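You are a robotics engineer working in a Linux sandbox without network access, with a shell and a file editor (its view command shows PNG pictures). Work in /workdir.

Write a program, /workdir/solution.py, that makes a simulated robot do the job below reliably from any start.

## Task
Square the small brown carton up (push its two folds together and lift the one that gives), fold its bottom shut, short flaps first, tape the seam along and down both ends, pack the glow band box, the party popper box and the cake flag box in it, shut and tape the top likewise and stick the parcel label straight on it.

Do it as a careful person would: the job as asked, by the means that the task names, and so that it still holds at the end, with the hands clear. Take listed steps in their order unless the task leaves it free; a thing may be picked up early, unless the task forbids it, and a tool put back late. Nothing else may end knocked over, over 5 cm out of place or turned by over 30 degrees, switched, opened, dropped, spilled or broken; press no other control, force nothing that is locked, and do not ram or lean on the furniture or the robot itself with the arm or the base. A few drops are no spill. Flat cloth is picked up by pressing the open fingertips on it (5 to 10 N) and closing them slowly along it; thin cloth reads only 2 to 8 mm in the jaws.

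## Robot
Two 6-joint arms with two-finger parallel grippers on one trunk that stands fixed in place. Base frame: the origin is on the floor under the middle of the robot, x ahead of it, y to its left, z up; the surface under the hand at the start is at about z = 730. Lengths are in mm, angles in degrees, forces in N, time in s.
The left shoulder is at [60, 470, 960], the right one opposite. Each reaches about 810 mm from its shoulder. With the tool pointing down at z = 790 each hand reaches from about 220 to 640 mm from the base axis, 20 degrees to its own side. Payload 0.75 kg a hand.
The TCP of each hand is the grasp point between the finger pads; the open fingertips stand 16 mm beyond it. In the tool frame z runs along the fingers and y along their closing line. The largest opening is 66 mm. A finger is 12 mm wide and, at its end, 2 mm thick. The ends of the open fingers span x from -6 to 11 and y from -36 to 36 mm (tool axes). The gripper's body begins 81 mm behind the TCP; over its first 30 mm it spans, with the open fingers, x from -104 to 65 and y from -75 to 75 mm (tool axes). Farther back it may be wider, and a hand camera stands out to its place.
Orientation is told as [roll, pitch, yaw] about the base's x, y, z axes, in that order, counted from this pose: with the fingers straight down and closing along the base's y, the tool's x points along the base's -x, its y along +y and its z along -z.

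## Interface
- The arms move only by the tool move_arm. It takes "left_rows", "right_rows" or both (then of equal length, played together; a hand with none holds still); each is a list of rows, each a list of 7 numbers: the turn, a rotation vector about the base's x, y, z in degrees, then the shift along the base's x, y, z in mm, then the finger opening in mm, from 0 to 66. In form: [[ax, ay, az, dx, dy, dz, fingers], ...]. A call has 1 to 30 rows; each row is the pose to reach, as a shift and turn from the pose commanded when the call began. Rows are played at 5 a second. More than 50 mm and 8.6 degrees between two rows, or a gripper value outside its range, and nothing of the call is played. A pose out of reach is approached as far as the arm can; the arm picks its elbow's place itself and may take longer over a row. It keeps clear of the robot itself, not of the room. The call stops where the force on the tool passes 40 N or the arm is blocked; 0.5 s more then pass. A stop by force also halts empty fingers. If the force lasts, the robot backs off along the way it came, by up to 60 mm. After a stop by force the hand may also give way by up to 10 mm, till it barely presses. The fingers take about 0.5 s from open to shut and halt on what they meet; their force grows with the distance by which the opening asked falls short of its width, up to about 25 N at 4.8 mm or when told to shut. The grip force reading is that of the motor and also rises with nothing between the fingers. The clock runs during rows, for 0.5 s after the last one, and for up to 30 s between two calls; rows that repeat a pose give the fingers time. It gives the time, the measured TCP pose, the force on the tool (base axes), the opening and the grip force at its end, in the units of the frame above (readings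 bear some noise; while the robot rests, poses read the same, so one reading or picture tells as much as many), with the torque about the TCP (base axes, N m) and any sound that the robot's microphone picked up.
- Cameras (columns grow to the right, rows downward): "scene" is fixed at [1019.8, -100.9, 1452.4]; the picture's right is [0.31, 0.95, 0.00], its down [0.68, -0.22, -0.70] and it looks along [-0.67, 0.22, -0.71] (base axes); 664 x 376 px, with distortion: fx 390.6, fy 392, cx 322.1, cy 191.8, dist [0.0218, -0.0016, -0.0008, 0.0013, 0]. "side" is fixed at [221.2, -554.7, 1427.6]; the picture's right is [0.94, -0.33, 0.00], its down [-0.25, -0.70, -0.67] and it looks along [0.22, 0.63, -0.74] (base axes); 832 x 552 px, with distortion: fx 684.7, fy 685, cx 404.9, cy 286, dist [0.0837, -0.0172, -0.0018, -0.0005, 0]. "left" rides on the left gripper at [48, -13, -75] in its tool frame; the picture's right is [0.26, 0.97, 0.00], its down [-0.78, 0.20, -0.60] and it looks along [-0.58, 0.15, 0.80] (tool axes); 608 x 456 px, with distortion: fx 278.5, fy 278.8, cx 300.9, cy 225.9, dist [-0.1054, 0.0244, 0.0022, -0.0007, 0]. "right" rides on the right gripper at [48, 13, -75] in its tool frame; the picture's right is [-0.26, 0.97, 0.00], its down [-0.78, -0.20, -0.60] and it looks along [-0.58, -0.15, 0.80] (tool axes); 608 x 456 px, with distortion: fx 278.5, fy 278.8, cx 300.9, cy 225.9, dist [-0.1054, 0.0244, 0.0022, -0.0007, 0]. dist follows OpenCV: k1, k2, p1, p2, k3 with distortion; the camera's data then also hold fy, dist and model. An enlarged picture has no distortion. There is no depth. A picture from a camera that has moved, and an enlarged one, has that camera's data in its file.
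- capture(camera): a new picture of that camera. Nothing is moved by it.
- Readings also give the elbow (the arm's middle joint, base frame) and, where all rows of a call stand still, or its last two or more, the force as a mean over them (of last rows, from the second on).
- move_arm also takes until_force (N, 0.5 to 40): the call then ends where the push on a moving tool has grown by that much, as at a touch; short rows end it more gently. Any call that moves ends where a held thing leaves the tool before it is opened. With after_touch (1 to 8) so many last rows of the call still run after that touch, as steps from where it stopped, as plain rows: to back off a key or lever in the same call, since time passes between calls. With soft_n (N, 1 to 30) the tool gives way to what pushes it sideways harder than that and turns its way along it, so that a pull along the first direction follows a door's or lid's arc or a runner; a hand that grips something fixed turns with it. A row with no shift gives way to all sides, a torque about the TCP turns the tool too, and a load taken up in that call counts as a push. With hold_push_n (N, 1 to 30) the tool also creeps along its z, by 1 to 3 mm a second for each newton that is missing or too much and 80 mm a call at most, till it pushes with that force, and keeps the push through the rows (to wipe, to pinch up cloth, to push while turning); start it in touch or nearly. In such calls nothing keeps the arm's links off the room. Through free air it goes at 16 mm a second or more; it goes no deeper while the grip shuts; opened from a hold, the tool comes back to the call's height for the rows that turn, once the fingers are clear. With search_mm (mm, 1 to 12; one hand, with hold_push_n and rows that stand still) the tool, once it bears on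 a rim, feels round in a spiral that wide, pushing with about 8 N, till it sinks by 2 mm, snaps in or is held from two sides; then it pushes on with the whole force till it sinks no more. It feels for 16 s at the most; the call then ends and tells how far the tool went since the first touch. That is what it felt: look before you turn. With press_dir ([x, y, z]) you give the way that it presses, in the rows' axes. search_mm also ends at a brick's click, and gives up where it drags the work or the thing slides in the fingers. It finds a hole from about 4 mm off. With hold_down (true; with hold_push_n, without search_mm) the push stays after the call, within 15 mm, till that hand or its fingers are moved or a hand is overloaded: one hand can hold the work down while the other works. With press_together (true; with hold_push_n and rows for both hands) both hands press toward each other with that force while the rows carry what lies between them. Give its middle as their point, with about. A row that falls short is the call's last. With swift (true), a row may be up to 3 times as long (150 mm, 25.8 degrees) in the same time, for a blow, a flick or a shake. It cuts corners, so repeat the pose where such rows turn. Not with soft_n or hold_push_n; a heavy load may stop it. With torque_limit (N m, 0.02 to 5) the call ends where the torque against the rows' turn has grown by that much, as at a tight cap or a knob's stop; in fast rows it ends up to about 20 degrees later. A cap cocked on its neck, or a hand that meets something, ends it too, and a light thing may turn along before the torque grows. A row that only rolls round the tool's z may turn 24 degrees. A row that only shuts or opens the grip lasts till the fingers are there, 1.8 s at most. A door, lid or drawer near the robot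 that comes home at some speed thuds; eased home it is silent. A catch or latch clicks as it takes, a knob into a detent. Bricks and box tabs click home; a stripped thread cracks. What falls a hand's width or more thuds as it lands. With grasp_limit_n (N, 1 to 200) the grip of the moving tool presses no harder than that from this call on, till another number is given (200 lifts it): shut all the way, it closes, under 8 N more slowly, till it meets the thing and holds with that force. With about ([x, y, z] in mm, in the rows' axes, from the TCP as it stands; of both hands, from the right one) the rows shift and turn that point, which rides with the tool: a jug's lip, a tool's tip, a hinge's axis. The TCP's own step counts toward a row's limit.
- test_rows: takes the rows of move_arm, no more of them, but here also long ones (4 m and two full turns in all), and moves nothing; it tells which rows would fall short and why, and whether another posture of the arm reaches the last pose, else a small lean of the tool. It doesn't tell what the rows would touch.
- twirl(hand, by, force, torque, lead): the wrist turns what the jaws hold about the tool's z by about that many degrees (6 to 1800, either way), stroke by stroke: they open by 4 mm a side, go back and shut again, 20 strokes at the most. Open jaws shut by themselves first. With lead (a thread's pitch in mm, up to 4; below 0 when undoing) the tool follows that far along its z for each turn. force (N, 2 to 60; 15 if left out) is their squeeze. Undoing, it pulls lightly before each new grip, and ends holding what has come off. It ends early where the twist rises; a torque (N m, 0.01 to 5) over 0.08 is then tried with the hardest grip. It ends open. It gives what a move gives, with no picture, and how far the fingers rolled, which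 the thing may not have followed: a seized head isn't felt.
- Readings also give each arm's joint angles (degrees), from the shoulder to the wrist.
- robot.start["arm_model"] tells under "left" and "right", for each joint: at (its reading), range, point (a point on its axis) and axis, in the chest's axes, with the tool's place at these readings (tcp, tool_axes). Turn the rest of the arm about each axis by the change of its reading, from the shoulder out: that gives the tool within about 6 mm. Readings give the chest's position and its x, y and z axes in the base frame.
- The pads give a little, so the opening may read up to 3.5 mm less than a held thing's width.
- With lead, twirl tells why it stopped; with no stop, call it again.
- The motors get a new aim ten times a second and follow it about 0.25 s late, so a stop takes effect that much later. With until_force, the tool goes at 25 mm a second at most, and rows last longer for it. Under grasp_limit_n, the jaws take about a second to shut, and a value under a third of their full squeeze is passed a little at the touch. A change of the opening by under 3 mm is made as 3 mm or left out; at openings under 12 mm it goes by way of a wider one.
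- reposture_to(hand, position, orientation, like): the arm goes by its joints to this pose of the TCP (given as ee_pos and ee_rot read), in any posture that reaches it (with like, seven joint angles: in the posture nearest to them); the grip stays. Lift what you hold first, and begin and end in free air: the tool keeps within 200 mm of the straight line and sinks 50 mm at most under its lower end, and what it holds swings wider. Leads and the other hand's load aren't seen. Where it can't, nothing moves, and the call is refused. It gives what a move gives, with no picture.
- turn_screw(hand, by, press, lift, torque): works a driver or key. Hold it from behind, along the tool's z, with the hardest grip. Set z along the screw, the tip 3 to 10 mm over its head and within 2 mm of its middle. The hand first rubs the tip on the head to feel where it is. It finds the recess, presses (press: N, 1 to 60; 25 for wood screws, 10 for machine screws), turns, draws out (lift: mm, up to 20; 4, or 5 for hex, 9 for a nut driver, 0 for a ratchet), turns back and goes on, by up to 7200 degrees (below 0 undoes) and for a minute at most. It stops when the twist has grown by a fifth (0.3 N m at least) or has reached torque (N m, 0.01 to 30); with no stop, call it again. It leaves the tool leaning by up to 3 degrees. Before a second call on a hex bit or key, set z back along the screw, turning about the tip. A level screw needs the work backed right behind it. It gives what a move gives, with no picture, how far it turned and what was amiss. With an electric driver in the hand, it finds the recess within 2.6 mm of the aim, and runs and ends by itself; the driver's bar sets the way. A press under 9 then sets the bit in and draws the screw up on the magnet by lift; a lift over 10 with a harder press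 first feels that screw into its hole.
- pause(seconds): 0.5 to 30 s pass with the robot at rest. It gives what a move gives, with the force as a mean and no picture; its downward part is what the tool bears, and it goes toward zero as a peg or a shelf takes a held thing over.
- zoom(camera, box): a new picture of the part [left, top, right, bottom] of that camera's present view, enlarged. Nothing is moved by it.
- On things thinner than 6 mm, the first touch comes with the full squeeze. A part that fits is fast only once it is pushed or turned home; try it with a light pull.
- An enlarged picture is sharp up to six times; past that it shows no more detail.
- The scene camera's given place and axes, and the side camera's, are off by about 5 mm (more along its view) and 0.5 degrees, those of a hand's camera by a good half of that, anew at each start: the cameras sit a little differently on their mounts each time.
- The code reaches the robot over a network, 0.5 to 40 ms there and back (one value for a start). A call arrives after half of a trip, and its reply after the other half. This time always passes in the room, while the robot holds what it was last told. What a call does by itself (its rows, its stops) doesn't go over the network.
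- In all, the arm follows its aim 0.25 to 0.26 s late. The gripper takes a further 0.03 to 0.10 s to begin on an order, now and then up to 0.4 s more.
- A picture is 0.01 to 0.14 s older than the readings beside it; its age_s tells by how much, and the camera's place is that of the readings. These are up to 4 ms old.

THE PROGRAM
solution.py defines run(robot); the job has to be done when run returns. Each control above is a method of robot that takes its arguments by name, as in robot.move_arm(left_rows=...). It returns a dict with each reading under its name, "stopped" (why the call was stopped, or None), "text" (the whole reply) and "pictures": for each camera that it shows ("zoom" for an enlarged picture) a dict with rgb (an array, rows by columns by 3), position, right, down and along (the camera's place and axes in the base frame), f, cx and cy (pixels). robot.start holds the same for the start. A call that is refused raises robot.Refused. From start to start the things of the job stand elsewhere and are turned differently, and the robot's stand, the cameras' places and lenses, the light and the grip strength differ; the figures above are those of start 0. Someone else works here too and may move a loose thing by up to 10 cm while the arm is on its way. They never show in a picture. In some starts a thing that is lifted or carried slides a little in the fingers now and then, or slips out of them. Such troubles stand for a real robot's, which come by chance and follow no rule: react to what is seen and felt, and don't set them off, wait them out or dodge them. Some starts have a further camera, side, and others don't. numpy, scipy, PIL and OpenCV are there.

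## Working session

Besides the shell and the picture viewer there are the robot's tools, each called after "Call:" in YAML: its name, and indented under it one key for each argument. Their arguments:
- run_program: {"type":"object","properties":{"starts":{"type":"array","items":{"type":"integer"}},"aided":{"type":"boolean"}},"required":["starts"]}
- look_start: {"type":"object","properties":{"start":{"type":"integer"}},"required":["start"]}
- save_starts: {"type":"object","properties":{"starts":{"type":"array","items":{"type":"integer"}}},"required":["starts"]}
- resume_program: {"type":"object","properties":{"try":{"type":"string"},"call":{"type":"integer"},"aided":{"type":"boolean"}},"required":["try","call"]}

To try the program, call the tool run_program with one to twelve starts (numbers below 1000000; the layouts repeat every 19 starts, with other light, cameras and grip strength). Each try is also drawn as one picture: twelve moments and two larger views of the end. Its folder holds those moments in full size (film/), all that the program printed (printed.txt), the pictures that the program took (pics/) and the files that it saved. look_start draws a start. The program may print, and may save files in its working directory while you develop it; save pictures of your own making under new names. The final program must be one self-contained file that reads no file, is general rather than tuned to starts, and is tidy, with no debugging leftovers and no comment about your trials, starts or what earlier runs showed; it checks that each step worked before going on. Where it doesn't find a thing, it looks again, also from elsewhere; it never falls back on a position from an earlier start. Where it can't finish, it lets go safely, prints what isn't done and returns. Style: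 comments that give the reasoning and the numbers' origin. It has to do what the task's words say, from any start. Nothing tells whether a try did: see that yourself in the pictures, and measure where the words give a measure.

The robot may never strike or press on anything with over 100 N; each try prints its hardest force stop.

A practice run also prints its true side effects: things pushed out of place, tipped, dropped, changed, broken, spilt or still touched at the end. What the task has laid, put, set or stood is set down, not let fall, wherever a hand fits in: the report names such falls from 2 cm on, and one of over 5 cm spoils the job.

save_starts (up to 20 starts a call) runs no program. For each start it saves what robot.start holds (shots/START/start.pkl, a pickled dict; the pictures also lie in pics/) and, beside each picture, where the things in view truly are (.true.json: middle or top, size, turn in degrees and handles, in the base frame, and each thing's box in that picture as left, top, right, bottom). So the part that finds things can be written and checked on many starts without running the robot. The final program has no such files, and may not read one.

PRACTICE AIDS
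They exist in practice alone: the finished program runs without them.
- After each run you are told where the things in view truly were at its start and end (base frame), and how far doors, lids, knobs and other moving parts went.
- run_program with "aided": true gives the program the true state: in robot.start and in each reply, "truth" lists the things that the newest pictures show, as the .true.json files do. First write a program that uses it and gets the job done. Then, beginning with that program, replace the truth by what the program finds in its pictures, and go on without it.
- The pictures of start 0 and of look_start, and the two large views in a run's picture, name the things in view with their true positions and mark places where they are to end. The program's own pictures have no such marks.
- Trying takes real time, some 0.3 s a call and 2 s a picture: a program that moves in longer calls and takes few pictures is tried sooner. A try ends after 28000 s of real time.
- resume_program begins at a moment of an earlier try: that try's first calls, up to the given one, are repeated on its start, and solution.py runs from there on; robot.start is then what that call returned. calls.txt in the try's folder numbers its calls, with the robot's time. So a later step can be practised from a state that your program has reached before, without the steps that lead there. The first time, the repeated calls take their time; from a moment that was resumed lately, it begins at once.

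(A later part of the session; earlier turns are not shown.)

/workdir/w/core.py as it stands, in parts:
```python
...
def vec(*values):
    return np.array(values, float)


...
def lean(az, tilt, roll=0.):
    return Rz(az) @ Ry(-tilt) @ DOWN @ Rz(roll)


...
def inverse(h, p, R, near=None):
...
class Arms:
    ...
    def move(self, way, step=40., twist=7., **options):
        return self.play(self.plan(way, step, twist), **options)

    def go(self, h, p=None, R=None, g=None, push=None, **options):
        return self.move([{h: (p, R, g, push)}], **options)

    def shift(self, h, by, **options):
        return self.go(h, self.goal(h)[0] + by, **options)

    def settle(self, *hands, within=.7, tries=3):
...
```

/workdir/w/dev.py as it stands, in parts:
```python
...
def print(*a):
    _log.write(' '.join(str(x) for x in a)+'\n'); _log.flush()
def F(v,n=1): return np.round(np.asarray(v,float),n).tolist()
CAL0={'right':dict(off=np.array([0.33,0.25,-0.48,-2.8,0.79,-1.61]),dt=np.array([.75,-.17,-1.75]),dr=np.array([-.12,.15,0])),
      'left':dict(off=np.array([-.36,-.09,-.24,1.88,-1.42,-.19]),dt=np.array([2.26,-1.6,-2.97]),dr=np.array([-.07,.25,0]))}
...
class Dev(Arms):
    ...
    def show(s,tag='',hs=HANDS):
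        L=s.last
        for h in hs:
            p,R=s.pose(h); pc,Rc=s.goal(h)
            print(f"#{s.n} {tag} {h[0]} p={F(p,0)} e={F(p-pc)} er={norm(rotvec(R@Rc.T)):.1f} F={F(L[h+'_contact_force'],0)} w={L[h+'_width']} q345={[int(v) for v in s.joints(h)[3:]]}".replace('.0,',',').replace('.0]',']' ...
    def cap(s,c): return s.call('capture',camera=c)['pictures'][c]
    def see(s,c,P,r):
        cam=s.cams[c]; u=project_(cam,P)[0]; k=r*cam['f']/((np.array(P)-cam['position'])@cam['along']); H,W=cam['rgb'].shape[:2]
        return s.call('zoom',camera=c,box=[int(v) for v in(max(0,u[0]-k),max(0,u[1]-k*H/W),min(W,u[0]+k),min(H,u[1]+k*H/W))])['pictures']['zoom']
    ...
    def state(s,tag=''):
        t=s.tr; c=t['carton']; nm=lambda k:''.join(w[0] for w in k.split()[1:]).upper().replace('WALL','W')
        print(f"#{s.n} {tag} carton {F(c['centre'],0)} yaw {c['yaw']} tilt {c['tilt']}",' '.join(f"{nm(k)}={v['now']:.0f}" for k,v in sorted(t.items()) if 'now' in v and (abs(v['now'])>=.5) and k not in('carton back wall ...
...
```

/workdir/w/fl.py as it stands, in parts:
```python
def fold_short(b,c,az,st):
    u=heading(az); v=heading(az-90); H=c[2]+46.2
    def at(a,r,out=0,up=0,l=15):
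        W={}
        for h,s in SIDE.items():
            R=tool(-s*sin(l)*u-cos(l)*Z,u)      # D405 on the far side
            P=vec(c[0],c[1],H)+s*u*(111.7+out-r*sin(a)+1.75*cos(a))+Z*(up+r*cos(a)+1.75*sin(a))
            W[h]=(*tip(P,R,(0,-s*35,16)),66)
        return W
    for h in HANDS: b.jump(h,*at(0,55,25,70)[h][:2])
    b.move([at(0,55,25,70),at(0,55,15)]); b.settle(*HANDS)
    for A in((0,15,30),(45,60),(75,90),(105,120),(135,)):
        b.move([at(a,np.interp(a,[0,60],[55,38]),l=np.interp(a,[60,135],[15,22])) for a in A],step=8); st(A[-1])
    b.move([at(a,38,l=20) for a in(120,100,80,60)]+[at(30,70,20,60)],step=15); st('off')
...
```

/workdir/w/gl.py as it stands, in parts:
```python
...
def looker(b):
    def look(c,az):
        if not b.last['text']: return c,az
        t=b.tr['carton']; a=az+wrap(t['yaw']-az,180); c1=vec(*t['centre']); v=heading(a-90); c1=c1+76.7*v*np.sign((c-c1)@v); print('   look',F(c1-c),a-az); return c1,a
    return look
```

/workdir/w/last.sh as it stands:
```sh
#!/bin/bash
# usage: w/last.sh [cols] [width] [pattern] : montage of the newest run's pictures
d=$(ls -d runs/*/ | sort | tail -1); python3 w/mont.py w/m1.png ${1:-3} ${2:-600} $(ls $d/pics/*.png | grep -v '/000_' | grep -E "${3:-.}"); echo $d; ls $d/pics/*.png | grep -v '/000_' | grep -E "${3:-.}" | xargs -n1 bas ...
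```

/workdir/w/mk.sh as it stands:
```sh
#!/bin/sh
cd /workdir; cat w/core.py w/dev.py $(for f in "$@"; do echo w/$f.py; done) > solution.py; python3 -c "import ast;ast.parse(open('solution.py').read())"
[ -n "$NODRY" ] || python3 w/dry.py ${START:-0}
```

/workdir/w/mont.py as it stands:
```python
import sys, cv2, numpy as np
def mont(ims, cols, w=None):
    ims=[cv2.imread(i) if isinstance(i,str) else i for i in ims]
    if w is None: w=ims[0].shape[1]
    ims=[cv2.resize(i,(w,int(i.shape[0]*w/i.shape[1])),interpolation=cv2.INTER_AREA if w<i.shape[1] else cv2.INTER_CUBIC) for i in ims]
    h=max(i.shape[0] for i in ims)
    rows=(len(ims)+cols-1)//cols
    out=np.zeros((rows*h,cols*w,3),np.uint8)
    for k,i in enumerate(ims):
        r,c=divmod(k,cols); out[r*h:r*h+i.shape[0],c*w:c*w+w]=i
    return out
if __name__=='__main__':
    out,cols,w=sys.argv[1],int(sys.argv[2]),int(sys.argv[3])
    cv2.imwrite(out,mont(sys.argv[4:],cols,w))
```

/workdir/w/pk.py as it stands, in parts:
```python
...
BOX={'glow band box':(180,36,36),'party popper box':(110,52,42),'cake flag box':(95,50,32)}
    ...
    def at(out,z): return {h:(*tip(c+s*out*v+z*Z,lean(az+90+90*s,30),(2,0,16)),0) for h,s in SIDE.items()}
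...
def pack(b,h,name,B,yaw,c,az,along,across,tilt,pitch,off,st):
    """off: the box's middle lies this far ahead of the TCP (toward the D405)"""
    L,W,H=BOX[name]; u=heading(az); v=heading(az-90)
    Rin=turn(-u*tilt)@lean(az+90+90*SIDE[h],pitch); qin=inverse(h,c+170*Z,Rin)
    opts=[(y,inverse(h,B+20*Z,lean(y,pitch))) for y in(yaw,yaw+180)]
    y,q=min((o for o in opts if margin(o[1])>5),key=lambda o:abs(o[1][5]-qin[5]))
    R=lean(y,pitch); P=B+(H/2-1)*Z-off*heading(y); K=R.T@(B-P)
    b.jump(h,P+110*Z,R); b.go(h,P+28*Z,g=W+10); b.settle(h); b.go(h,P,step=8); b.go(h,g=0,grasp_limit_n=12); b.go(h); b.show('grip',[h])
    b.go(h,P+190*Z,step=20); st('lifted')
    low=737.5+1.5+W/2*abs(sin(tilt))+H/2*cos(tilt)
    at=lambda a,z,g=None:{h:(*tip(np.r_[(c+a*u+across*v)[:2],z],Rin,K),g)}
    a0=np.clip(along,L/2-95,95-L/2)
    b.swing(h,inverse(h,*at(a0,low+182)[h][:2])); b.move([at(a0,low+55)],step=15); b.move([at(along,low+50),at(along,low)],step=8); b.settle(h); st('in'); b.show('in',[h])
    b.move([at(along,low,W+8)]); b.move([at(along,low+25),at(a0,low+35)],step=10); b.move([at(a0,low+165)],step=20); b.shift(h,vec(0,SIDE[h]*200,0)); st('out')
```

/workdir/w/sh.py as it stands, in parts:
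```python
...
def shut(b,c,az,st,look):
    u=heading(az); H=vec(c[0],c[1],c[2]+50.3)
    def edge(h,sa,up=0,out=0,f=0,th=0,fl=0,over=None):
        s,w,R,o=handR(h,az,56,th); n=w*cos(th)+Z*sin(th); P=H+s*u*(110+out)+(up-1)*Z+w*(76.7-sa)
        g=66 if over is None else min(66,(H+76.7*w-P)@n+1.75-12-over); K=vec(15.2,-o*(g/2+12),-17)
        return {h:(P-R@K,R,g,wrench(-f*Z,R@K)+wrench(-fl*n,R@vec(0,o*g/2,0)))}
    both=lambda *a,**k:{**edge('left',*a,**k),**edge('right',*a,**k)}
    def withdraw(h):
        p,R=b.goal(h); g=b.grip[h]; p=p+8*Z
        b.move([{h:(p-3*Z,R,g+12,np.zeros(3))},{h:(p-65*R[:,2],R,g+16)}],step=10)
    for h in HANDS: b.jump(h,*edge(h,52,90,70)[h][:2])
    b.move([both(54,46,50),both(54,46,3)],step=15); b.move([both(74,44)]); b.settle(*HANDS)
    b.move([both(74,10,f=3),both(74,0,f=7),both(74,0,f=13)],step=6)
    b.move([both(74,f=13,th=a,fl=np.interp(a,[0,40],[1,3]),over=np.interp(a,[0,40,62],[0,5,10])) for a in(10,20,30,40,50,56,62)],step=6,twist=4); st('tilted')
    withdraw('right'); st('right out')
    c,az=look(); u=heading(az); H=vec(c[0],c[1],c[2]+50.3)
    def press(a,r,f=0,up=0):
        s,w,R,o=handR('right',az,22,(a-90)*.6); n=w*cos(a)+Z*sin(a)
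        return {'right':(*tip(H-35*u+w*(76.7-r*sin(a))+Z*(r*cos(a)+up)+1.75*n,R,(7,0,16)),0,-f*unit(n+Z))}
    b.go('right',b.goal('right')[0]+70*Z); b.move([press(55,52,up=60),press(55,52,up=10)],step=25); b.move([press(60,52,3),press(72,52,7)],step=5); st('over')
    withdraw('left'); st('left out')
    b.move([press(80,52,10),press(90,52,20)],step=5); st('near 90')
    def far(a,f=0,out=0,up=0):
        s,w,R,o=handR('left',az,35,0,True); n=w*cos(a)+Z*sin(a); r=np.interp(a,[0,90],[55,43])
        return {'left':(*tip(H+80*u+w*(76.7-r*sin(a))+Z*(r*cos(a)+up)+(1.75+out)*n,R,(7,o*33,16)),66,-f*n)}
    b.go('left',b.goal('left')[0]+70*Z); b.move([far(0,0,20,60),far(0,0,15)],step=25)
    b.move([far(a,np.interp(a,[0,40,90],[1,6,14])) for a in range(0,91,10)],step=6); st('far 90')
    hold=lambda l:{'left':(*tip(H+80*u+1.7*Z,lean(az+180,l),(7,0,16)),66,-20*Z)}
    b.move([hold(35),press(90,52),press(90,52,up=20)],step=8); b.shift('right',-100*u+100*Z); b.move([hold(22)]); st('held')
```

View /workdir/runs/067_start0/film.png

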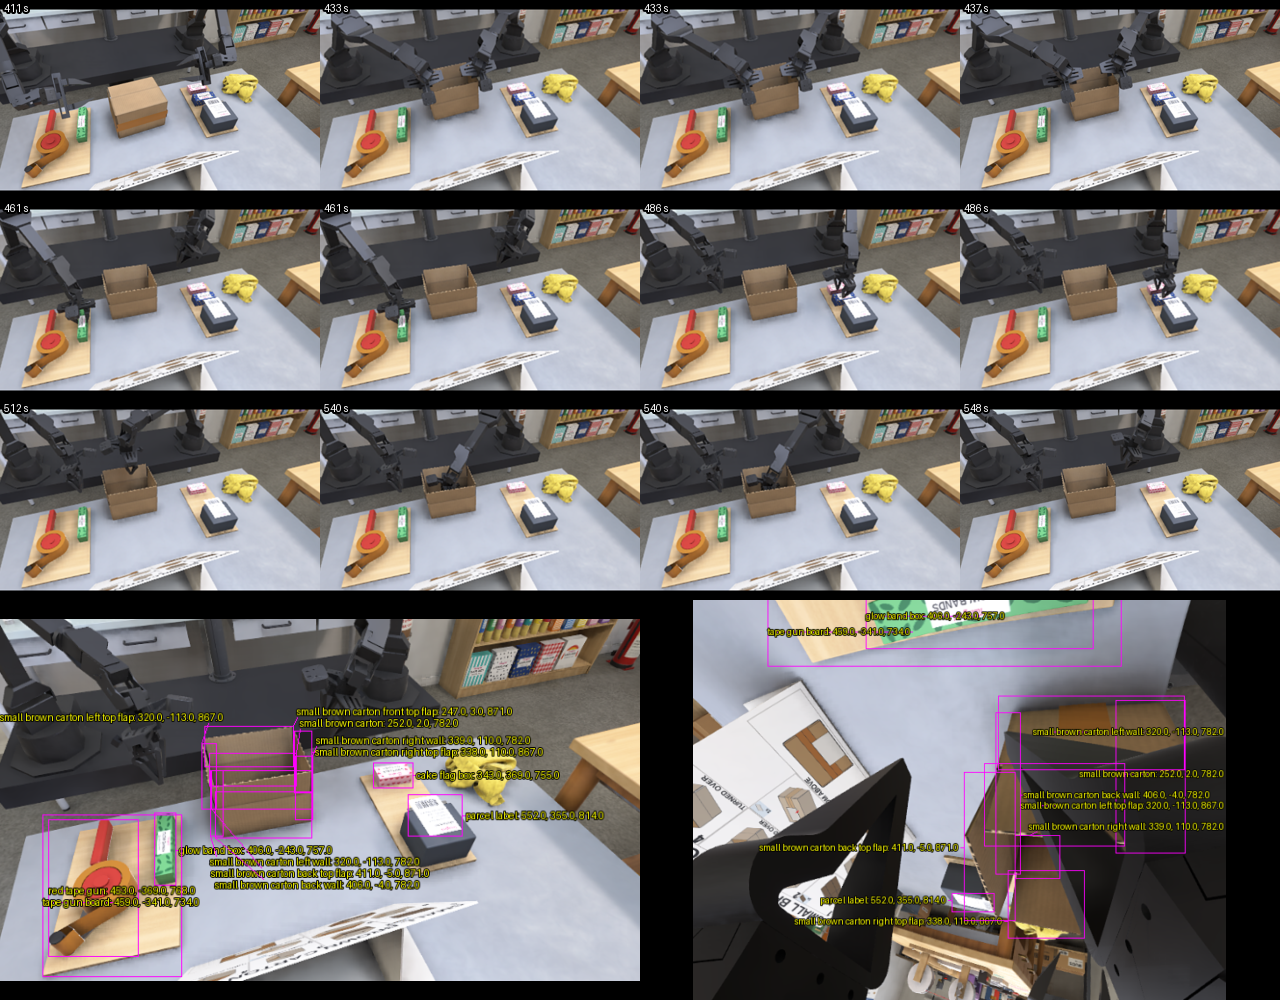

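```bash
cd /workdir
python3 - <<'E'
s=open('w/pk.py').read()
s=s.replace("b.go(h,P+28*Z,g=W+10)","b.go(h,P+28*Z,g=min(66,W+20))")
s=s.replace("    b.go(h,P+190*Z,step=20); st('lifted')\n","    for z in(30,60,100):\n        b.go(h,P+z*Z,step=15); b.cap(h); b.show(z,[h]); print(b.last[h+'_gripper_force'],b.tr[name]['centre'],b.tr[name]['tilt'])\n    b.go(h,P+190*Z,step=20); st('lifted')\n")
open('w/pk.py','w').write(s)
E
cat > w/e38.py <<'E'
def run(robot):
    b=Dev(robot,resume=('067_start0',331)); c=vec(338,-2,782); az=88; look=looker(b)
    def st(t): b.see('scene',c+40*Z,330); b.state(t); print('   ',*[(F(b.tr[k]['centre'],0),b.tr[k]['yaw'],b.tr[k]['tilt']) for k in BOX])
    c,az=look(c,az)
    pack(b,'right','glow band box',vec(406,-243,757),-4,c,az,0,44,20,10,0,st); c,az=look(c,az)
    pack(b,'left','cake flag box',vec(353,366,755),-93,c,az,-60,-23,-10,20,30,st)
    b.cap('side')
E
w/mk.sh gl pk e38
```

```text
    pack(b,'right','glow band box',vec(406,-243,757),-4,c,az,0,44,20,10,0,st); c,az=look(c,az)
    ~~~~^^^^^^^^^^^^^^^^^^^^^^^^^^^^^^^^^^^^^^^^^^^^^^^^^^^^^^^^^^^^^^^^^^^^^
  File "solution.py", line 381, in pack
    y,q=min((o for o in opts if margin(o[1])>5),key=lambda o:abs(o[1][5]-qin[5]))
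        ~~~^^^^^^^^^^^^^^^^^^^^^^^^^^^^^^^^^^^^^^^^^^^^^^^^^^^^^^^^^^^^^^^^^^^^^^
  File "solution.py", line 381, in <lambda>
    y,q=min((o for o in opts if margin(o[1])>5),key=lambda o:abs(o[1][5]-qin[5]))
                                                                         ~~~^^^
TypeError: 'NoneType' object is not subscriptable
```

Call:
resume_program:
  try: "067_start0"
  call: 331
  aided: true

```text
start 0: the program crashed; ended at 551 s after 25 calls; force stops 0; side effects: ship carton left top is still touched; picture: runs/068_start0/film.png
truly, at the start (base frame, mm): small brown carton middle [415.0, 80.0, 732.0], turned -111.0 degrees; glow band box middle [407.0, -246.0, 757.0], turned -5.0 degrees; small brown carton inside top [373.0, 96.0, 808.0], turned -111.0 degrees; party popper box middle [438.0, 362.0, 760.0], turned -93.0 degrees; cake flag box middle [353.0, 366.0, 755.0], turned -93.0 degrees; parcel label middle [553.0, 355.0, 814.0], turned -93.0 degrees; small brown carton back wall middle [361.0, -60.0, 741.0], turned to 178.0 degrees (shut 90.0, open 0.0); small brown carton right wall middle [348.0, -93.0, 734.0], turned to 2.0 degrees (shut 90.0, open 0.0); small brown carton back bottom flap middle [278.0, -28.0, 741.0], turned to 0.0 degrees (shut 90.0, open 0.0); small brown carton back top flap middle [444.0, -92.0, 741.0], turned to 0.0 degrees (shut 90.0, open 0.0); small brown carton right bottom flap middle [269.0, -62.0, 734.0], turned to -0.0 degrees (shut 90.0, open 0.0); small brown carton right top flap middle [427.0, -124.0, 734.0], turned to -0.0 degrees (shut 90.0, open 0.0); order board middle [478.0, 360.0, 734.0], turned -93.0 degrees; label feeder middle [579.0, 354.0, 776.0], turned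 -93.0 degrees; yellow birthday t-shirt middle [400.0, 619.0, 758.0], its own corners (two of the hem, then the upper outer ends) [[337.0, 637.0, 732.0], [366.0, 550.0, 732.0], [396.0, 523.0, 731.0], [356.0, 701.0, 731.0]], the middle of its top edge [500.0, 598.0, 732.0], 20% lying open; small brown carton front bottom flap middle [332.0, 112.0, 732.0], turned to 0.0 degrees (shut 90.0, open 0.0)
truly, at the end (base frame, mm): small brown carton middle [266.0, -89.0, 782.0], turned 84.0 degrees; glow band box middle [357.0, -103.0, 755.0], turned 85.0 degrees; small brown carton inside top [342.0, -97.0, 738.0], turned 84.0 degrees; party popper box middle [318.0, -45.0, 758.0], turned -95.0 degrees; cake flag box middle [353.0, 366.0, 755.0], turned -93.0 degrees; parcel label middle [553.0, 355.0, 814.0], turned -93.0 degrees; small brown carton left top flap middle [331.0, -208.0, 867.0], turned to -5.2 degrees (shut 90.0, open 0.0); small brown carton back top flap middle [424.0, -99.0, 871.0], turned to -8.3 degrees (shut 90.0, open 0.0); small brown carton left wall middle [331.0, -205.0, 782.0], turned to 87.4 degrees (shut 90.0, open 0.0); small brown carton front top flap middle [260.0, -89.0, 871.0], turned to -8.9 degrees (shut 90.0, open 0.0); small brown carton back wall middle [419.0, -98.0, 782.0], turned to 92.6 degrees (shut 90.0, open 0.0); small brown carton left bottom flap middle [333.0, -167.0, 736.0], turned to 89.8 degrees (shut 90.0, open 0.0); small brown carton right top flap middle [354.0, 17.0, 867.0], turned to 0.8 degrees (shut 90.0, open 0.0); small brown carton back bottom flap middle [381.0, -94.0, 732.0], turned to 90.1 degrees (shut 90.0, open 0.0); small brown carton front bottom flap middle [304.0, -93.0, 732.0], turned to 90.1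 degrees (shut 90.0, open 0.0); tape gun board middle [459.0, -341.0, 734.0], turned -95.0 degrees
truly, parts that move: small brown carton back wall turns from 90 (shut) to 0 (open) degrees: 178 at the start, 92.6 to 178 on the way, 92.6 at the end; small brown carton right wall turns from 90 (shut) to 0 (open) degrees: 2 at the start, 2 to 87.4 on the way, 87.4 at the end; small brown carton back bottom flap turns from 90 (shut) to 0 (open) degrees: 0 at the start, 0 to 90.2 on the way, 90.1 at the end; small brown carton back top flap turns from 90 (shut) to 0 (open) degrees: 0 at the start, -23.4 to 0 on the way, -8.3 at the end; small brown carton right bottom flap turns from 90 (shut) to 0 (open) degrees: -0 at the start, -0 to 89.9 on the way, 89.8 at the end; small brown carton right top flap turns from 90 (shut) to 0 (open) degrees: -0 at the start, -0 to 0.8 on the way, 0.8 at the end; small brown carton front bottom flap turns from 90 (shut) to 0 (open) degrees: 0 at the start, 0 to 90.2 on the way, 90.1 at the end; small brown carton left top flap turns from 90 (shut) to 0 (open) degrees: -1.2 at the start, -5.2 to -1.2 on the way, -5.2 at the end
Traceback (most recent call last):
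  File "solution.py", line 397, in run
    pack(b,'left','cake flag box',vec(353,366,755),-93,c,az,-60,-23,-10,20,30,st)
    ~~~~^^^^^^^^^^^^^^^^^^^^^^^^^^^^^^^^^^^^^^^^^^^^^^^^^^^^^^^^^^^^^^^^^^^^^^^^^
  File "solution.py", line 381, in pack
    y,q=min((o for o in opts if margin(o[1])>5),key=lambda o:abs(o[1][5]-qin[5]))
        ~~~^^^^^^^^^^^^^^^^^^^^^^^^^^^^^^^^^^^^^^^^^^^^^^^^^^^^^^^^^^^^^^^^^^^^^^
  File "solution.py", line 381, in <lambda>
    y,q=min((o for o in opts if margin(o[1])>5),key=lambda o:abs(o[1][5]-qin[5]))
                                                                         ~~~^^^
TypeError: 'NoneType' object is not subscriptable
```

```bash
cd /workdir && cat runs/068_start0/log.txt | cut -c1-220; w/last.sh 4 450
```

```text
   look [-0.5, -0.4, 0.0] -2.0
#336 grip r p=[405,-245,771] e=[-0.5,-2.3,-3] er=0.4 F=[2,1,2] w=0.0 q345=[-12,33,50]
#338 30 r p=[407,-244,802] e=[1,-1,-1.7] er=0.5 F=[-2,-2,-6] w=0.0 q345=[-10,37,48]
19.5 [370.0, -6.0, 755.0] 0
#340 60 r p=[407,-244,833] e=[0.6,-0.6,-1] er=0.3 F=[-2,-2,-6] w=0.0 q345=[-9,42,47]
19.6 [370.0, -6.0, 755.0] 0
#342 100 r p=[408,-242,873] e=[1.6,0.7,-1.3] er=0.4 F=[-2,0,-6] w=0.0 q345=[-8,50,45]
19.5 [370.0, -6.0, 755.0] 0
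#344 lifted carton [261.0, 3.0, 782.0] yaw 86.0 tilt 90 BBF=90 BTF=-8 FBF=90 FTF=-9 LBF=90 LTF=-1 LW=87 RBF=90 RTF=1 RW=87
    ([370.0, -6.0, 755.0], 88.0, 0) ([314.0, 49.0, 758.0], -92.0, 0) ([353.0, 366.0, 755.0], -93.0, 0)
#351 in carton [263.0, 5.0, 782.0] yaw 86.0 tilt 90 BBF=90 BTF=-8 FBF=90 FTF=-9 LBF=90 LTF=-1 LW=87 RBF=90 RTF=1 RW=87
    ([373.0, -2.0, 755.0], 88.0, 0) ([316.0, 52.0, 758.0], -92.0, 0) ([353.0, 366.0, 755.0], -93.0, 0)
#351 in r p=[378,-0,790] e=[2,5,12.3] er=1.6 F=[-6,-6,25] w=0.0 q345=[-21,39,-12]
#356 out carton [266.0, -89.0, 782.0] yaw 84.0 tilt 90 BBF=90 BTF=-8 FBF=90 FTF=-9 LBF=90 LTF=-5 LW=87 RBF=90 RTF=1 RW=87
    ([357.0, -103.0, 755.0], 85.0, 0) ([318.0, -45.0, 758.0], -95.0, 0) ([353.0, 366.0, 755.0], -93.0, 0)
   look [4.8, -94.7, 0.0] -2.0
runs/068_start0/
390_zoom.png 397_right.png 399_right.png 401_right.png 403_zoom.png 411_zoom.png 416_zoom.png 
```

View /workdir/w/m1.png

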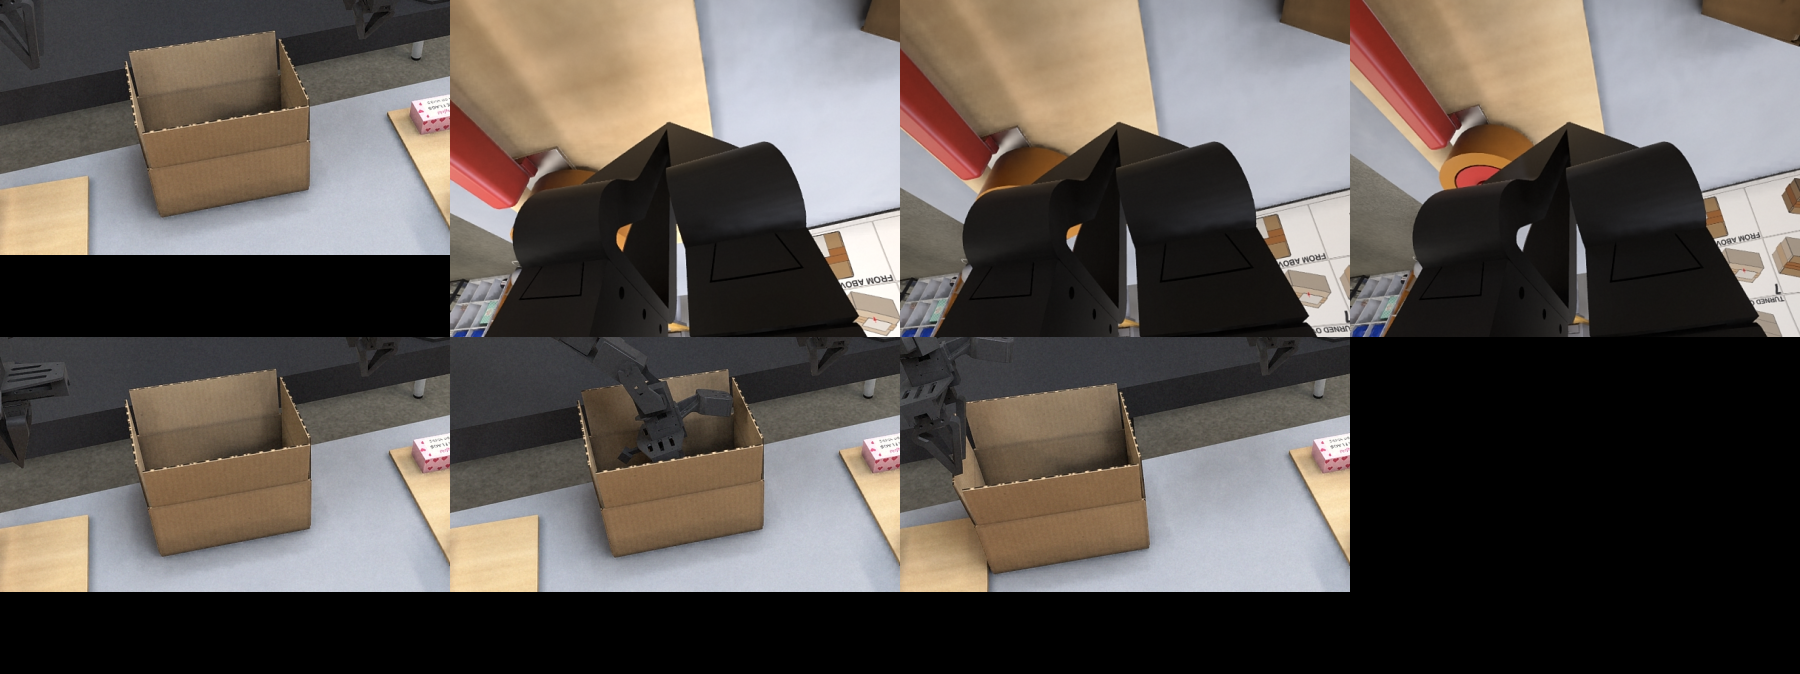

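```bash
cd /workdir
python3 - <<'E'
s=open('w/pk.py').read()
s=s.replace("    for z in(30,60,100):\n        b.go(h,P+z*Z,step=15); b.cap(h); b.show(z,[h]); print(b.last[h+'_gripper_force'],b.tr[name]['centre'],b.tr[name]['tilt'])\n","")
s=s.replace("qin=inverse(h,c+170*Z,Rin)","qin=inverse(h,c+along*u+100*Z,Rin)")
s=s.replace("b.move([at(a0,low+165)],step=20)","b.trim[h]*=0; b.move([at(a0,low+180)],step=20)")
open('w/pk.py','w').write(s)
E
cat > w/e38.py <<'E'
def run(robot):
    b=Dev(robot,resume=('068_start0',344)); c=vec(338,-2,782); az=86; look=looker(b)
    def st(t): b.see('scene',c+40*Z,330); b.state(t); print('   ',*[(F(b.tr[k]['centre'],0),b.tr[k]['yaw'],b.tr[k]['tilt']) for k in BOX])
    st('start'); c,az=look(c,az)
    pack(b,'left','cake flag box',vec(353,366,755),-93,c,az,-60,-23,-10,20,30,st)
    b.go('left',c+vec(0,130,230),lean(az+180,10),66); b.cap('left'); b.cap('side'); b.shift('left',vec(0,150,0)); st('end')
E
w/mk.sh gl pk e38
```

```text
dry ok 22
```

Call:
resume_program:
  try: "068_start0"
  call: 344
  aided: true

```text
start 0: the program ran to its end; ended at 563 s after 28 calls; force stops 0; side effects: none; picture: runs/069_start0/film.png
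truly, at the start (base frame, mm): small brown carton middle [415.0, 80.0, 732.0], turned -111.0 degrees; glow band box middle [407.0, -246.0, 757.0], turned -5.0 degrees; small brown carton inside top [373.0, 96.0, 808.0], turned -111.0 degrees; party popper box middle [438.0, 362.0, 760.0], turned -93.0 degrees; cake flag box middle [353.0, 366.0, 755.0], turned -93.0 degrees; parcel label middle [553.0, 355.0, 814.0], turned -93.0 degrees; small brown carton back wall middle [361.0, -60.0, 741.0], turned to 178.0 degrees (shut 90.0, open 0.0); small brown carton right wall middle [348.0, -93.0, 734.0], turned to 2.0 degrees (shut 90.0, open 0.0); small brown carton back bottom flap middle [278.0, -28.0, 741.0], turned to 0.0 degrees (shut 90.0, open 0.0); small brown carton back top flap middle [444.0, -92.0, 741.0], turned to 0.0 degrees (shut 90.0, open 0.0); small brown carton right bottom flap middle [269.0, -62.0, 734.0], turned to -0.0 degrees (shut 90.0, open 0.0); small brown carton right top flap middle [427.0, -124.0, 734.0], turned to -0.0 degrees (shut 90.0, open 0.0); order board middle [478.0, 360.0, 734.0], turned -93.0 degrees; label feeder middle [579.0, 354.0, 776.0], turned -93.0 degrees; yellow birthday t-shirt middle [400.0, 619.0, 758.0], its own corners (two of the hem, then the upper outer ends) [[337.0, 637.0, 732.0], [366.0, 550.0, 732.0], [396.0, 523.0, 731.0], [356.0, 701.0, 731.0]], the middle of its top edge [500.0, 598.0, 732.0], 20% lying open; small brown carton front bottom flap middle [332.0, 112.0, 732.0], turned to 0.0 degrees (shut 90.0, open 0.0)
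truly, at the end (base frame, mm): small brown carton middle [249.0, 3.0, 782.0], turned 84.0 degrees; glow band box middle [375.0, -9.0, 755.0], turned 89.0 degrees; small brown carton inside top [325.0, -4.0, 738.0], turned 84.0 degrees; party popper box middle [304.0, 51.0, 758.0], turned -95.0 degrees; cake flag box middle [303.0, -57.0, 753.0], turned -94.0 degrees; parcel label middle [553.0, 355.0, 814.0], turned -93.0 degrees; small brown carton left top flap middle [315.0, -113.0, 867.0], turned to -1.2 degrees (shut 90.0, open 0.0); small brown carton right top flap middle [336.0, 110.0, 867.0], turned to 0.8 degrees (shut 90.0, open 0.0); small brown carton left wall middle [315.0, -112.0, 782.0], turned to 87.4 degrees (shut 90.0, open 0.0); red tape gun middle [453.0, -369.0, 768.0], turned -6.0 degrees; small brown carton back top flap middle [408.0, -6.0, 871.0], turned to -8.1 degrees (shut 90.0, open 0.0); tape gun board middle [459.0, -341.0, 734.0], turned -95.0 degrees; small brown carton right wall middle [337.0, 110.0, 782.0], turned to 87.4 degrees (shut 90.0, open 0.0); small brown carton back wall middle [402.0, -5.0, 782.0], turned to 92.6 degrees (shut 90.0, open 0.0); small brown carton left bottom flap middle [317.0, -74.0, 736.0], turned to 89.9 degrees (shut 90.0, open 0.0); small brown carton front top flap middle [243.0, 4.0, 871.0], turned to -8.9 degrees (shut 90.0, open 0.0)
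truly, parts that move: small brown carton back wall turns from 90 (shut) to 0 (open) degrees: 178 at the start, 92.6 to 178 on the way, 92.6 at the end; small brown carton right wall turns from 90 (shut) to 0 (open) degrees: 2 at the start, 2 to 87.4 on the way, 87.4 at the end; small brown carton back bottom flap turns from 90 (shut) to 0 (open) degrees: 0 at the start, 0 to 90.2 on the way, 90.2 at the end; small brown carton back top flap turns from 90 (shut) to 0 (open) degrees: 0 at the start, -8.1 to 0 on the way, -8.1 at the end; small brown carton right bottom flap turns from 90 (shut) to 0 (open) degrees: -0 at the start, -0 to 89.9 on the way, 89.9 at the end; small brown carton right top flap turns from 90 (shut) to 0 (open) degrees: -0 at the start, -0 to 0.8 on the way, 0.8 at the end; small brown carton front bottom flap turns from 90 (shut) to 0 (open) degrees: 0 at the start, 0 to 90.2 on the way, 90.2 at the end; small brown carton left top flap turns from 90 (shut) to 0 (open) degrees: -1.2 at the start, -1.2 to -1.2 on the way, -1.2 at the end
```

```bash
cd /workdir && cat runs/069_start0/log.txt | cut -c1-220; w/last.sh 4 450
```

```text
#345 start carton [261.0, 3.0, 782.0] yaw 86.0 tilt 90 BBF=90 BTF=-8 FBF=90 FTF=-9 LBF=90 LTF=-1 LW=87 RBF=90 RTF=1 RW=87
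    ([370.0, -6.0, 755.0], 88.0, 0) ([314.0, 49.0, 758.0], -92.0, 0) ([353.0, 366.0, 755.0], -93.0, 0)
   look [-0.5, -0.4, 0.0] 0.0
#353 grip l p=[353,397,768] e=[-1.4,1,-1.9] er=0.2 F=[0,1,4] w=48.5 q345=[37,34,-124]
#355 lifted carton [261.0, 3.0, 782.0] yaw 86.0 tilt 90 BBF=90 BTF=-8 FBF=90 FTF=-9 LBF=90 LTF=-1 LW=87 RBF=90 RTF=1 RW=87
    ([370.0, -6.0, 755.0], 88.0, 0) ([314.0, 49.0, 758.0], -92.0, 0) ([349.0, 368.0, 945.0], -89.0, 0)
#362 in carton [256.0, -2.0, 782.0] yaw 85.0 tilt 90 BBF=90 BTF=-8 FBF=90 FTF=-16 LBF=90 LTF=-1 LW=87 RBF=90 RTF=1 RW=87
    ([367.0, -13.0, 755.0], 87.0, 0) ([310.0, 43.0, 758.0], -94.0, 0) ([308.0, -63.0, 762.0], -93.0, 10)
#362 in l p=[316,-32,776] e=[0.7,-1.3,1.7] er=0.6 F=[10,-10,16] w=47.5 q345=[25,51,-50]
#367 out carton [249.0, 3.0, 782.0] yaw 84.0 tilt 90 BBF=90 BTF=-8 FBF=90 FTF=-9 LBF=90 LTF=-1 LW=87 RBF=90 RTF=1 RW=87
    ([375.0, -9.0, 755.0], 89.0, 0) ([304.0, 51.0, 758.0], -95.0, 0) ([303.0, -57.0, 753.0], -94.0, 0)
#372 end carton [249.0, 3.0, 782.0] yaw 84.0 tilt 90 BBF=90 BTF=-8 FBF=90 FTF=-9 LBF=90 LTF=-1 LW=87 RBF=90 RTF=1 RW=87
    ([375.0, -9.0, 755.0], 89.0, 0) ([304.0, 51.0, 758.0], -95.0, 0) ([303.0, -57.0, 753.0], -94.0, 0)
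runs/069_start0/
405_zoom.png 406_zoom.png 416_zoom.png 424_zoom.png 429_zoom.png 431_left.png 432_side.png 434_zoom.png 
```

View /workdir/w/m1.png

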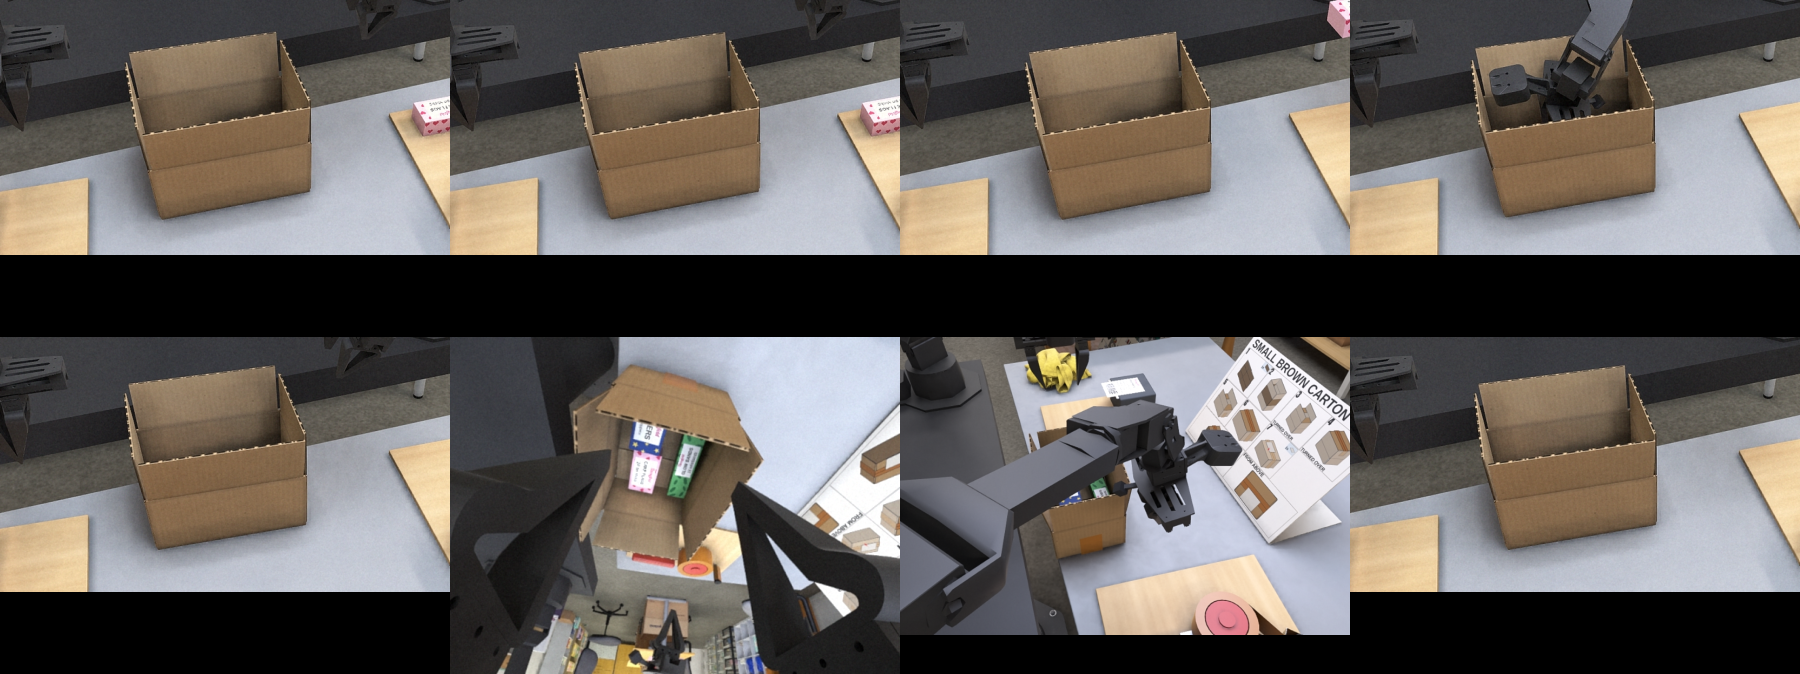

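```bash
cd /workdir
cat w/e29.py; cat w/e34.py; python3 - <<'E'
s=open('w/fl.py').read()
s=s.replace("def fold_short(b,c,az,st):","def fold_short(b,c,az,st,top=135):").replace("(105,120),(135,)):","(105,120),(top,)):")
open('w/fl.py','w').write(s)
s=open('w/sh.py').read()
s=s.replace("b.move([far(0,0,20,60),far(0,0,15)],step=25)","b.move([far(-10,0,20,60),far(-10,0,15)],step=25)")
open('w/sh.py','w').write(s)
E
cat > w/e39.py <<'E'
def run(robot):
    b=Dev(robot,resume=('069_start0',372)); S=[vec(325,-4,782),84]; lk=looker(b)
    def st(t): b.see('scene',S[0]+40*Z,260); b.state(t)
    def look():
        S[:]=lk(*S); return S
    fold_short(b,*S,lambda t:st(t) if t in(130,'off') else 0,130); look()
    shut(b,*S,st,look); look(); b.show('end')
E
w/mk.sh gl fl sh e39
```

```text
def run(robot):
    b=Dev(robot,resume=('043_start0',193)); c=vec(375,2,856); az=153; u=heading(az); v=heading(az-90)
    b.ih=ih=inhand(48.5,(48,-12.5,41)); T=c+64*Z; E=c+113.7*u+52*Z
    def st(t,P=None):
        b.cap('left'); b.cap('scene'); r=roller(b,ih)-c; b.state()
        print(f'#{b.n}',t,'roller',F([r@u,r@v,r[2]]),'F',F(b.last['right_contact_force'],0),'Mv',F(b.last['right_moment']@v,2),pry(b))
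    at=lambda P,al,f=(0,0,0):gunat(P,az,al,ih,f)
    b.move([gunat(T+85*u-5*Z,az,25,ih,-4*Z)],step=5)
    R=lean(-90,27); hold=lambda up,f=0:{"left":(*tip(c-35*u+55*v+(52+up)*Z,R,(7,0,16)),30,-f*Z)}
    b.jump('left',*hold(60)['left'][:2]); b.move([hold(10),hold(0,12)],step=8)
    b.move([at(T+105*u-5*Z,25,-4*Z)],step=5); st('top')
    b.move([at(E+12*(sin(a)*u+cos(a)*Z),24,-3*(sin(a)*u+cos(a)*Z)) for a in(0,30,60,90)],step=3); st('edge')
    for z in(15,30,45,60):
        b.move([at(E+12*u-z*Z,24,-3*u)],step=4); st(f'down {z}')
    b.move([at(E+30*u-60*Z,30)],step=4); st('away')
    for al in(40,55,70):
        b.move([at(E+30*u-65*Z,al)],step=4,twist=3); st(f'al {al}')
def run(robot):
    b=Dev(robot,resume=('060_start0',170)); c=vec(415,34,856); az=94
    def st(t): b.cap('scene'); b.state(t)
    b.move([{'left':(b.goal('left')[0]+3*Z,None,66,np.zeros(3))}],step=6); b.shift('left',70*Z)
    b.jump('right',vec(415,-130,1000),lean(95,22,90))
    spin(b,c,az,vec(355,0,856),262,st,looker(b))
dry ok 36
```

Call:
resume_program:
  try: "069_start0"
  call: 372
  aided: true

```text
start 0: the program ran to its end; ended at 629 s after 42 calls; force stops 0; side effects: ship carton back top is still touched; ship carton front top is still touched; picture: runs/070_start0/film.png
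truly, at the start (base frame, mm): small brown carton middle [415.0, 80.0, 732.0], turned -111.0 degrees; glow band box middle [407.0, -246.0, 757.0], turned -5.0 degrees; small brown carton inside top [373.0, 96.0, 808.0], turned -111.0 degrees; party popper box middle [438.0, 362.0, 760.0], turned -93.0 degrees; cake flag box middle [353.0, 366.0, 755.0], turned -93.0 degrees; parcel label middle [553.0, 355.0, 814.0], turned -93.0 degrees; small brown carton back wall middle [361.0, -60.0, 741.0], turned to 178.0 degrees (shut 90.0, open 0.0); small brown carton right wall middle [348.0, -93.0, 734.0], turned to 2.0 degrees (shut 90.0, open 0.0); small brown carton back bottom flap middle [278.0, -28.0, 741.0], turned to 0.0 degrees (shut 90.0, open 0.0); small brown carton back top flap middle [444.0, -92.0, 741.0], turned to 0.0 degrees (shut 90.0, open 0.0); small brown carton right bottom flap middle [269.0, -62.0, 734.0], turned to -0.0 degrees (shut 90.0, open 0.0); small brown carton right top flap middle [427.0, -124.0, 734.0], turned to -0.0 degrees (shut 90.0, open 0.0); order board middle [478.0, 360.0, 734.0], turned -93.0 degrees; label feeder middle [579.0, 354.0, 776.0], turned -93.0 degrees; yellow birthday t-shirt middle [400.0, 619.0, 758.0], its own corners (two of the hem, then the upper outer ends) [[337.0, 637.0, 732.0], [366.0, 550.0, 732.0], [396.0, 523.0, 731.0], [356.0, 701.0, 731.0]], the middle of its top edge [500.0, 598.0, 732.0], 20% lying open; small brown carton front bottom flap middle [332.0, 112.0, 732.0], turned to 0.0 degrees (shut 90.0, open 0.0)
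truly, at the end (base frame, mm): small brown carton middle [254.0, -1.0, 782.0], turned 90.0 degrees; glow band box middle [386.0, -3.0, 755.0], turned 89.0 degrees; party popper box middle [305.0, 53.0, 758.0], turned -93.0 degrees; cake flag box middle [309.0, -57.0, 753.0], turned -90.0 degrees; parcel label middle [553.0, 355.0, 814.0], turned -93.0 degrees; small brown carton right top flap middle [332.0, 75.0, 829.0], turned to 90.0 degrees (shut 90.0, open 0.0); small brown carton right wall middle [331.0, 113.0, 782.0], turned to 87.4 degrees (shut 90.0, open 0.0); small brown carton back top flap middle [369.0, 5.0, 833.0], turned to 90.3 degrees (shut 90.0, open 0.0); small brown carton front top flap middle [292.0, -1.0, 833.0], turned to 89.6 degrees (shut 90.0, open 0.0); small brown carton right bottom flap middle [332.0, 75.0, 735.0], turned to 89.7 degrees (shut 90.0, open 0.0); small brown carton back wall middle [407.0, 4.0, 782.0], turned to 92.6 degrees (shut 90.0, open 0.0); small brown carton back bottom flap middle [369.0, 5.0, 732.0], turned to 90.0 degrees (shut 90.0, open 0.0); small brown carton front bottom flap middle [292.0, -1.0, 732.0], turned to 90.0 degrees (shut 90.0, open 0.0); small brown carton left top flap middle [328.0, -72.0, 829.0], turned to 90.0 degrees (shut 90.0, open 0.0); small brown carton left wall middle [330.0, -110.0, 782.0], turned to 87.4 degrees (shut 90.0, open 0.0); order board middle [478.0, 360.0, 734.0], turned -93.0 degrees
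truly, parts that move: small brown carton back wall turns from 90 (shut) to 0 (open) degrees: 178 at the start, 92.6 to 178 on the way, 92.6 at the end; small brown carton right wall turns from 90 (shut) to 0 (open) degrees: 2 at the start, 2 to 87.4 on the way, 87.4 at the end; small brown carton back bottom flap turns from 90 (shut) to 0 (open) degrees: 0 at the start, 0 to 90.2 on the way, 90 at the end; small brown carton back top flap turns from 90 (shut) to 0 (open) degrees: 0 at the start, -8.1 to 90.3 on the way, 90.3 at the end; small brown carton right bottom flap turns from 90 (shut) to 0 (open) degrees: -0 at the start, -0 to 89.9 on the way, 89.7 at the end; small brown carton right top flap turns from 90 (shut) to 0 (open) degrees: -0 at the start, -0 to 121.2 on the way, 90 at the end; small brown carton front bottom flap turns from 90 (shut) to 0 (open) degrees: 0 at the start, 0 to 90.2 on the way, 90 at the end; small brown carton left top flap turns from 90 (shut) to 0 (open) degrees: -1.2 at the start, -1.2 to 128.1 on the way, 90 at the end
```

```bash
cd /workdir; cat runs/070_start0/log.txt | cut -c1-220; w/last.sh 4 450
```

```text
#384 130 carton [249.0, 0.0, 782.0] yaw 87.0 tilt 90 BBF=90 BTF=-8 FBF=90 FTF=-9 LBF=90 LTF=128 LW=87 RBF=90 RTF=121 RW=87
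#386 off carton [249.0, 0.0, 782.0] yaw 87.0 tilt 90 BBF=90 BTF=-8 FBF=90 FTF=-9 LBF=90 LTF=66 LW=87 RBF=90 RTF=62 RW=87
   look [0.6, -0.0, 0.0] 3.0
#396 tilted carton [251.0, 0.0, 782.0] yaw 88.0 tilt 90 BBF=90 BTF=-8 FBF=90 FTF=70 LBF=90 LTF=89 LW=87 RBF=90 RTF=88 RW=87
#398 right out carton [255.0, -1.0, 782.0] yaw 88.0 tilt 90 BBF=90 BTF=-8 FBF=90 FTF=68 LBF=90 LTF=89 LW=87 RBF=90 RTF=87 RW=87
   look [6.1, 0.3, 0.0] 1.0
#402 over carton [256.0, -1.0, 782.0] yaw 88.0 tilt 90 BBF=90 BTF=-8 FBF=90 FTF=75 LBF=90 LTF=89 LW=87 RBF=90 RTF=88 RW=87
#404 left out carton [258.0, -1.0, 782.0] yaw 87.0 tilt 90 BBF=90 BTF=-8 FBF=90 FTF=75 LBF=90 LTF=89 LW=87 RBF=90 RTF=88 RW=87
#406 near 90 carton [258.0, -1.0, 782.0] yaw 87.0 tilt 90 BBF=90 BTF=-8 FBF=90 FTF=90 LBF=90 LTF=90 LW=87 RBF=90 RTF=90 RW=87
#410 far 90 carton [254.0, -1.0, 782.0] yaw 90.0 tilt 90 BBF=90 BTF=90 FBF=90 FTF=90 LBF=90 LTF=90 LW=87 RBF=90 RTF=90 RW=87
#414 held carton [254.0, -1.0, 782.0] yaw 90.0 tilt 90 BBF=90 BTF=90 FBF=90 FTF=90 LBF=90 LTF=90 LW=87 RBF=90 RTF=90 RW=87
   look [-1.0, 2.7, 0.0] 2.0
#414 end l p=[333,79,853] e=[-1.2,2.8,1.3] er=0.5 F=[-6,9,17] w=65.8 q345=[23,41,-59]
#414 end r p=[303,-141,972] e=[0.8,-3.3,0] er=0.7 F=[6,8,-1] w=0.0 q345=[17,54,-49]
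runs/070_start0/
436_zoom.png 448_zoom.png 450_zoom.png 461_zoom.png 463_zoom.png 467_zoom.png 469_zoom.png 471_zoom.png 476_zoom.png 480_zoom.png 
```

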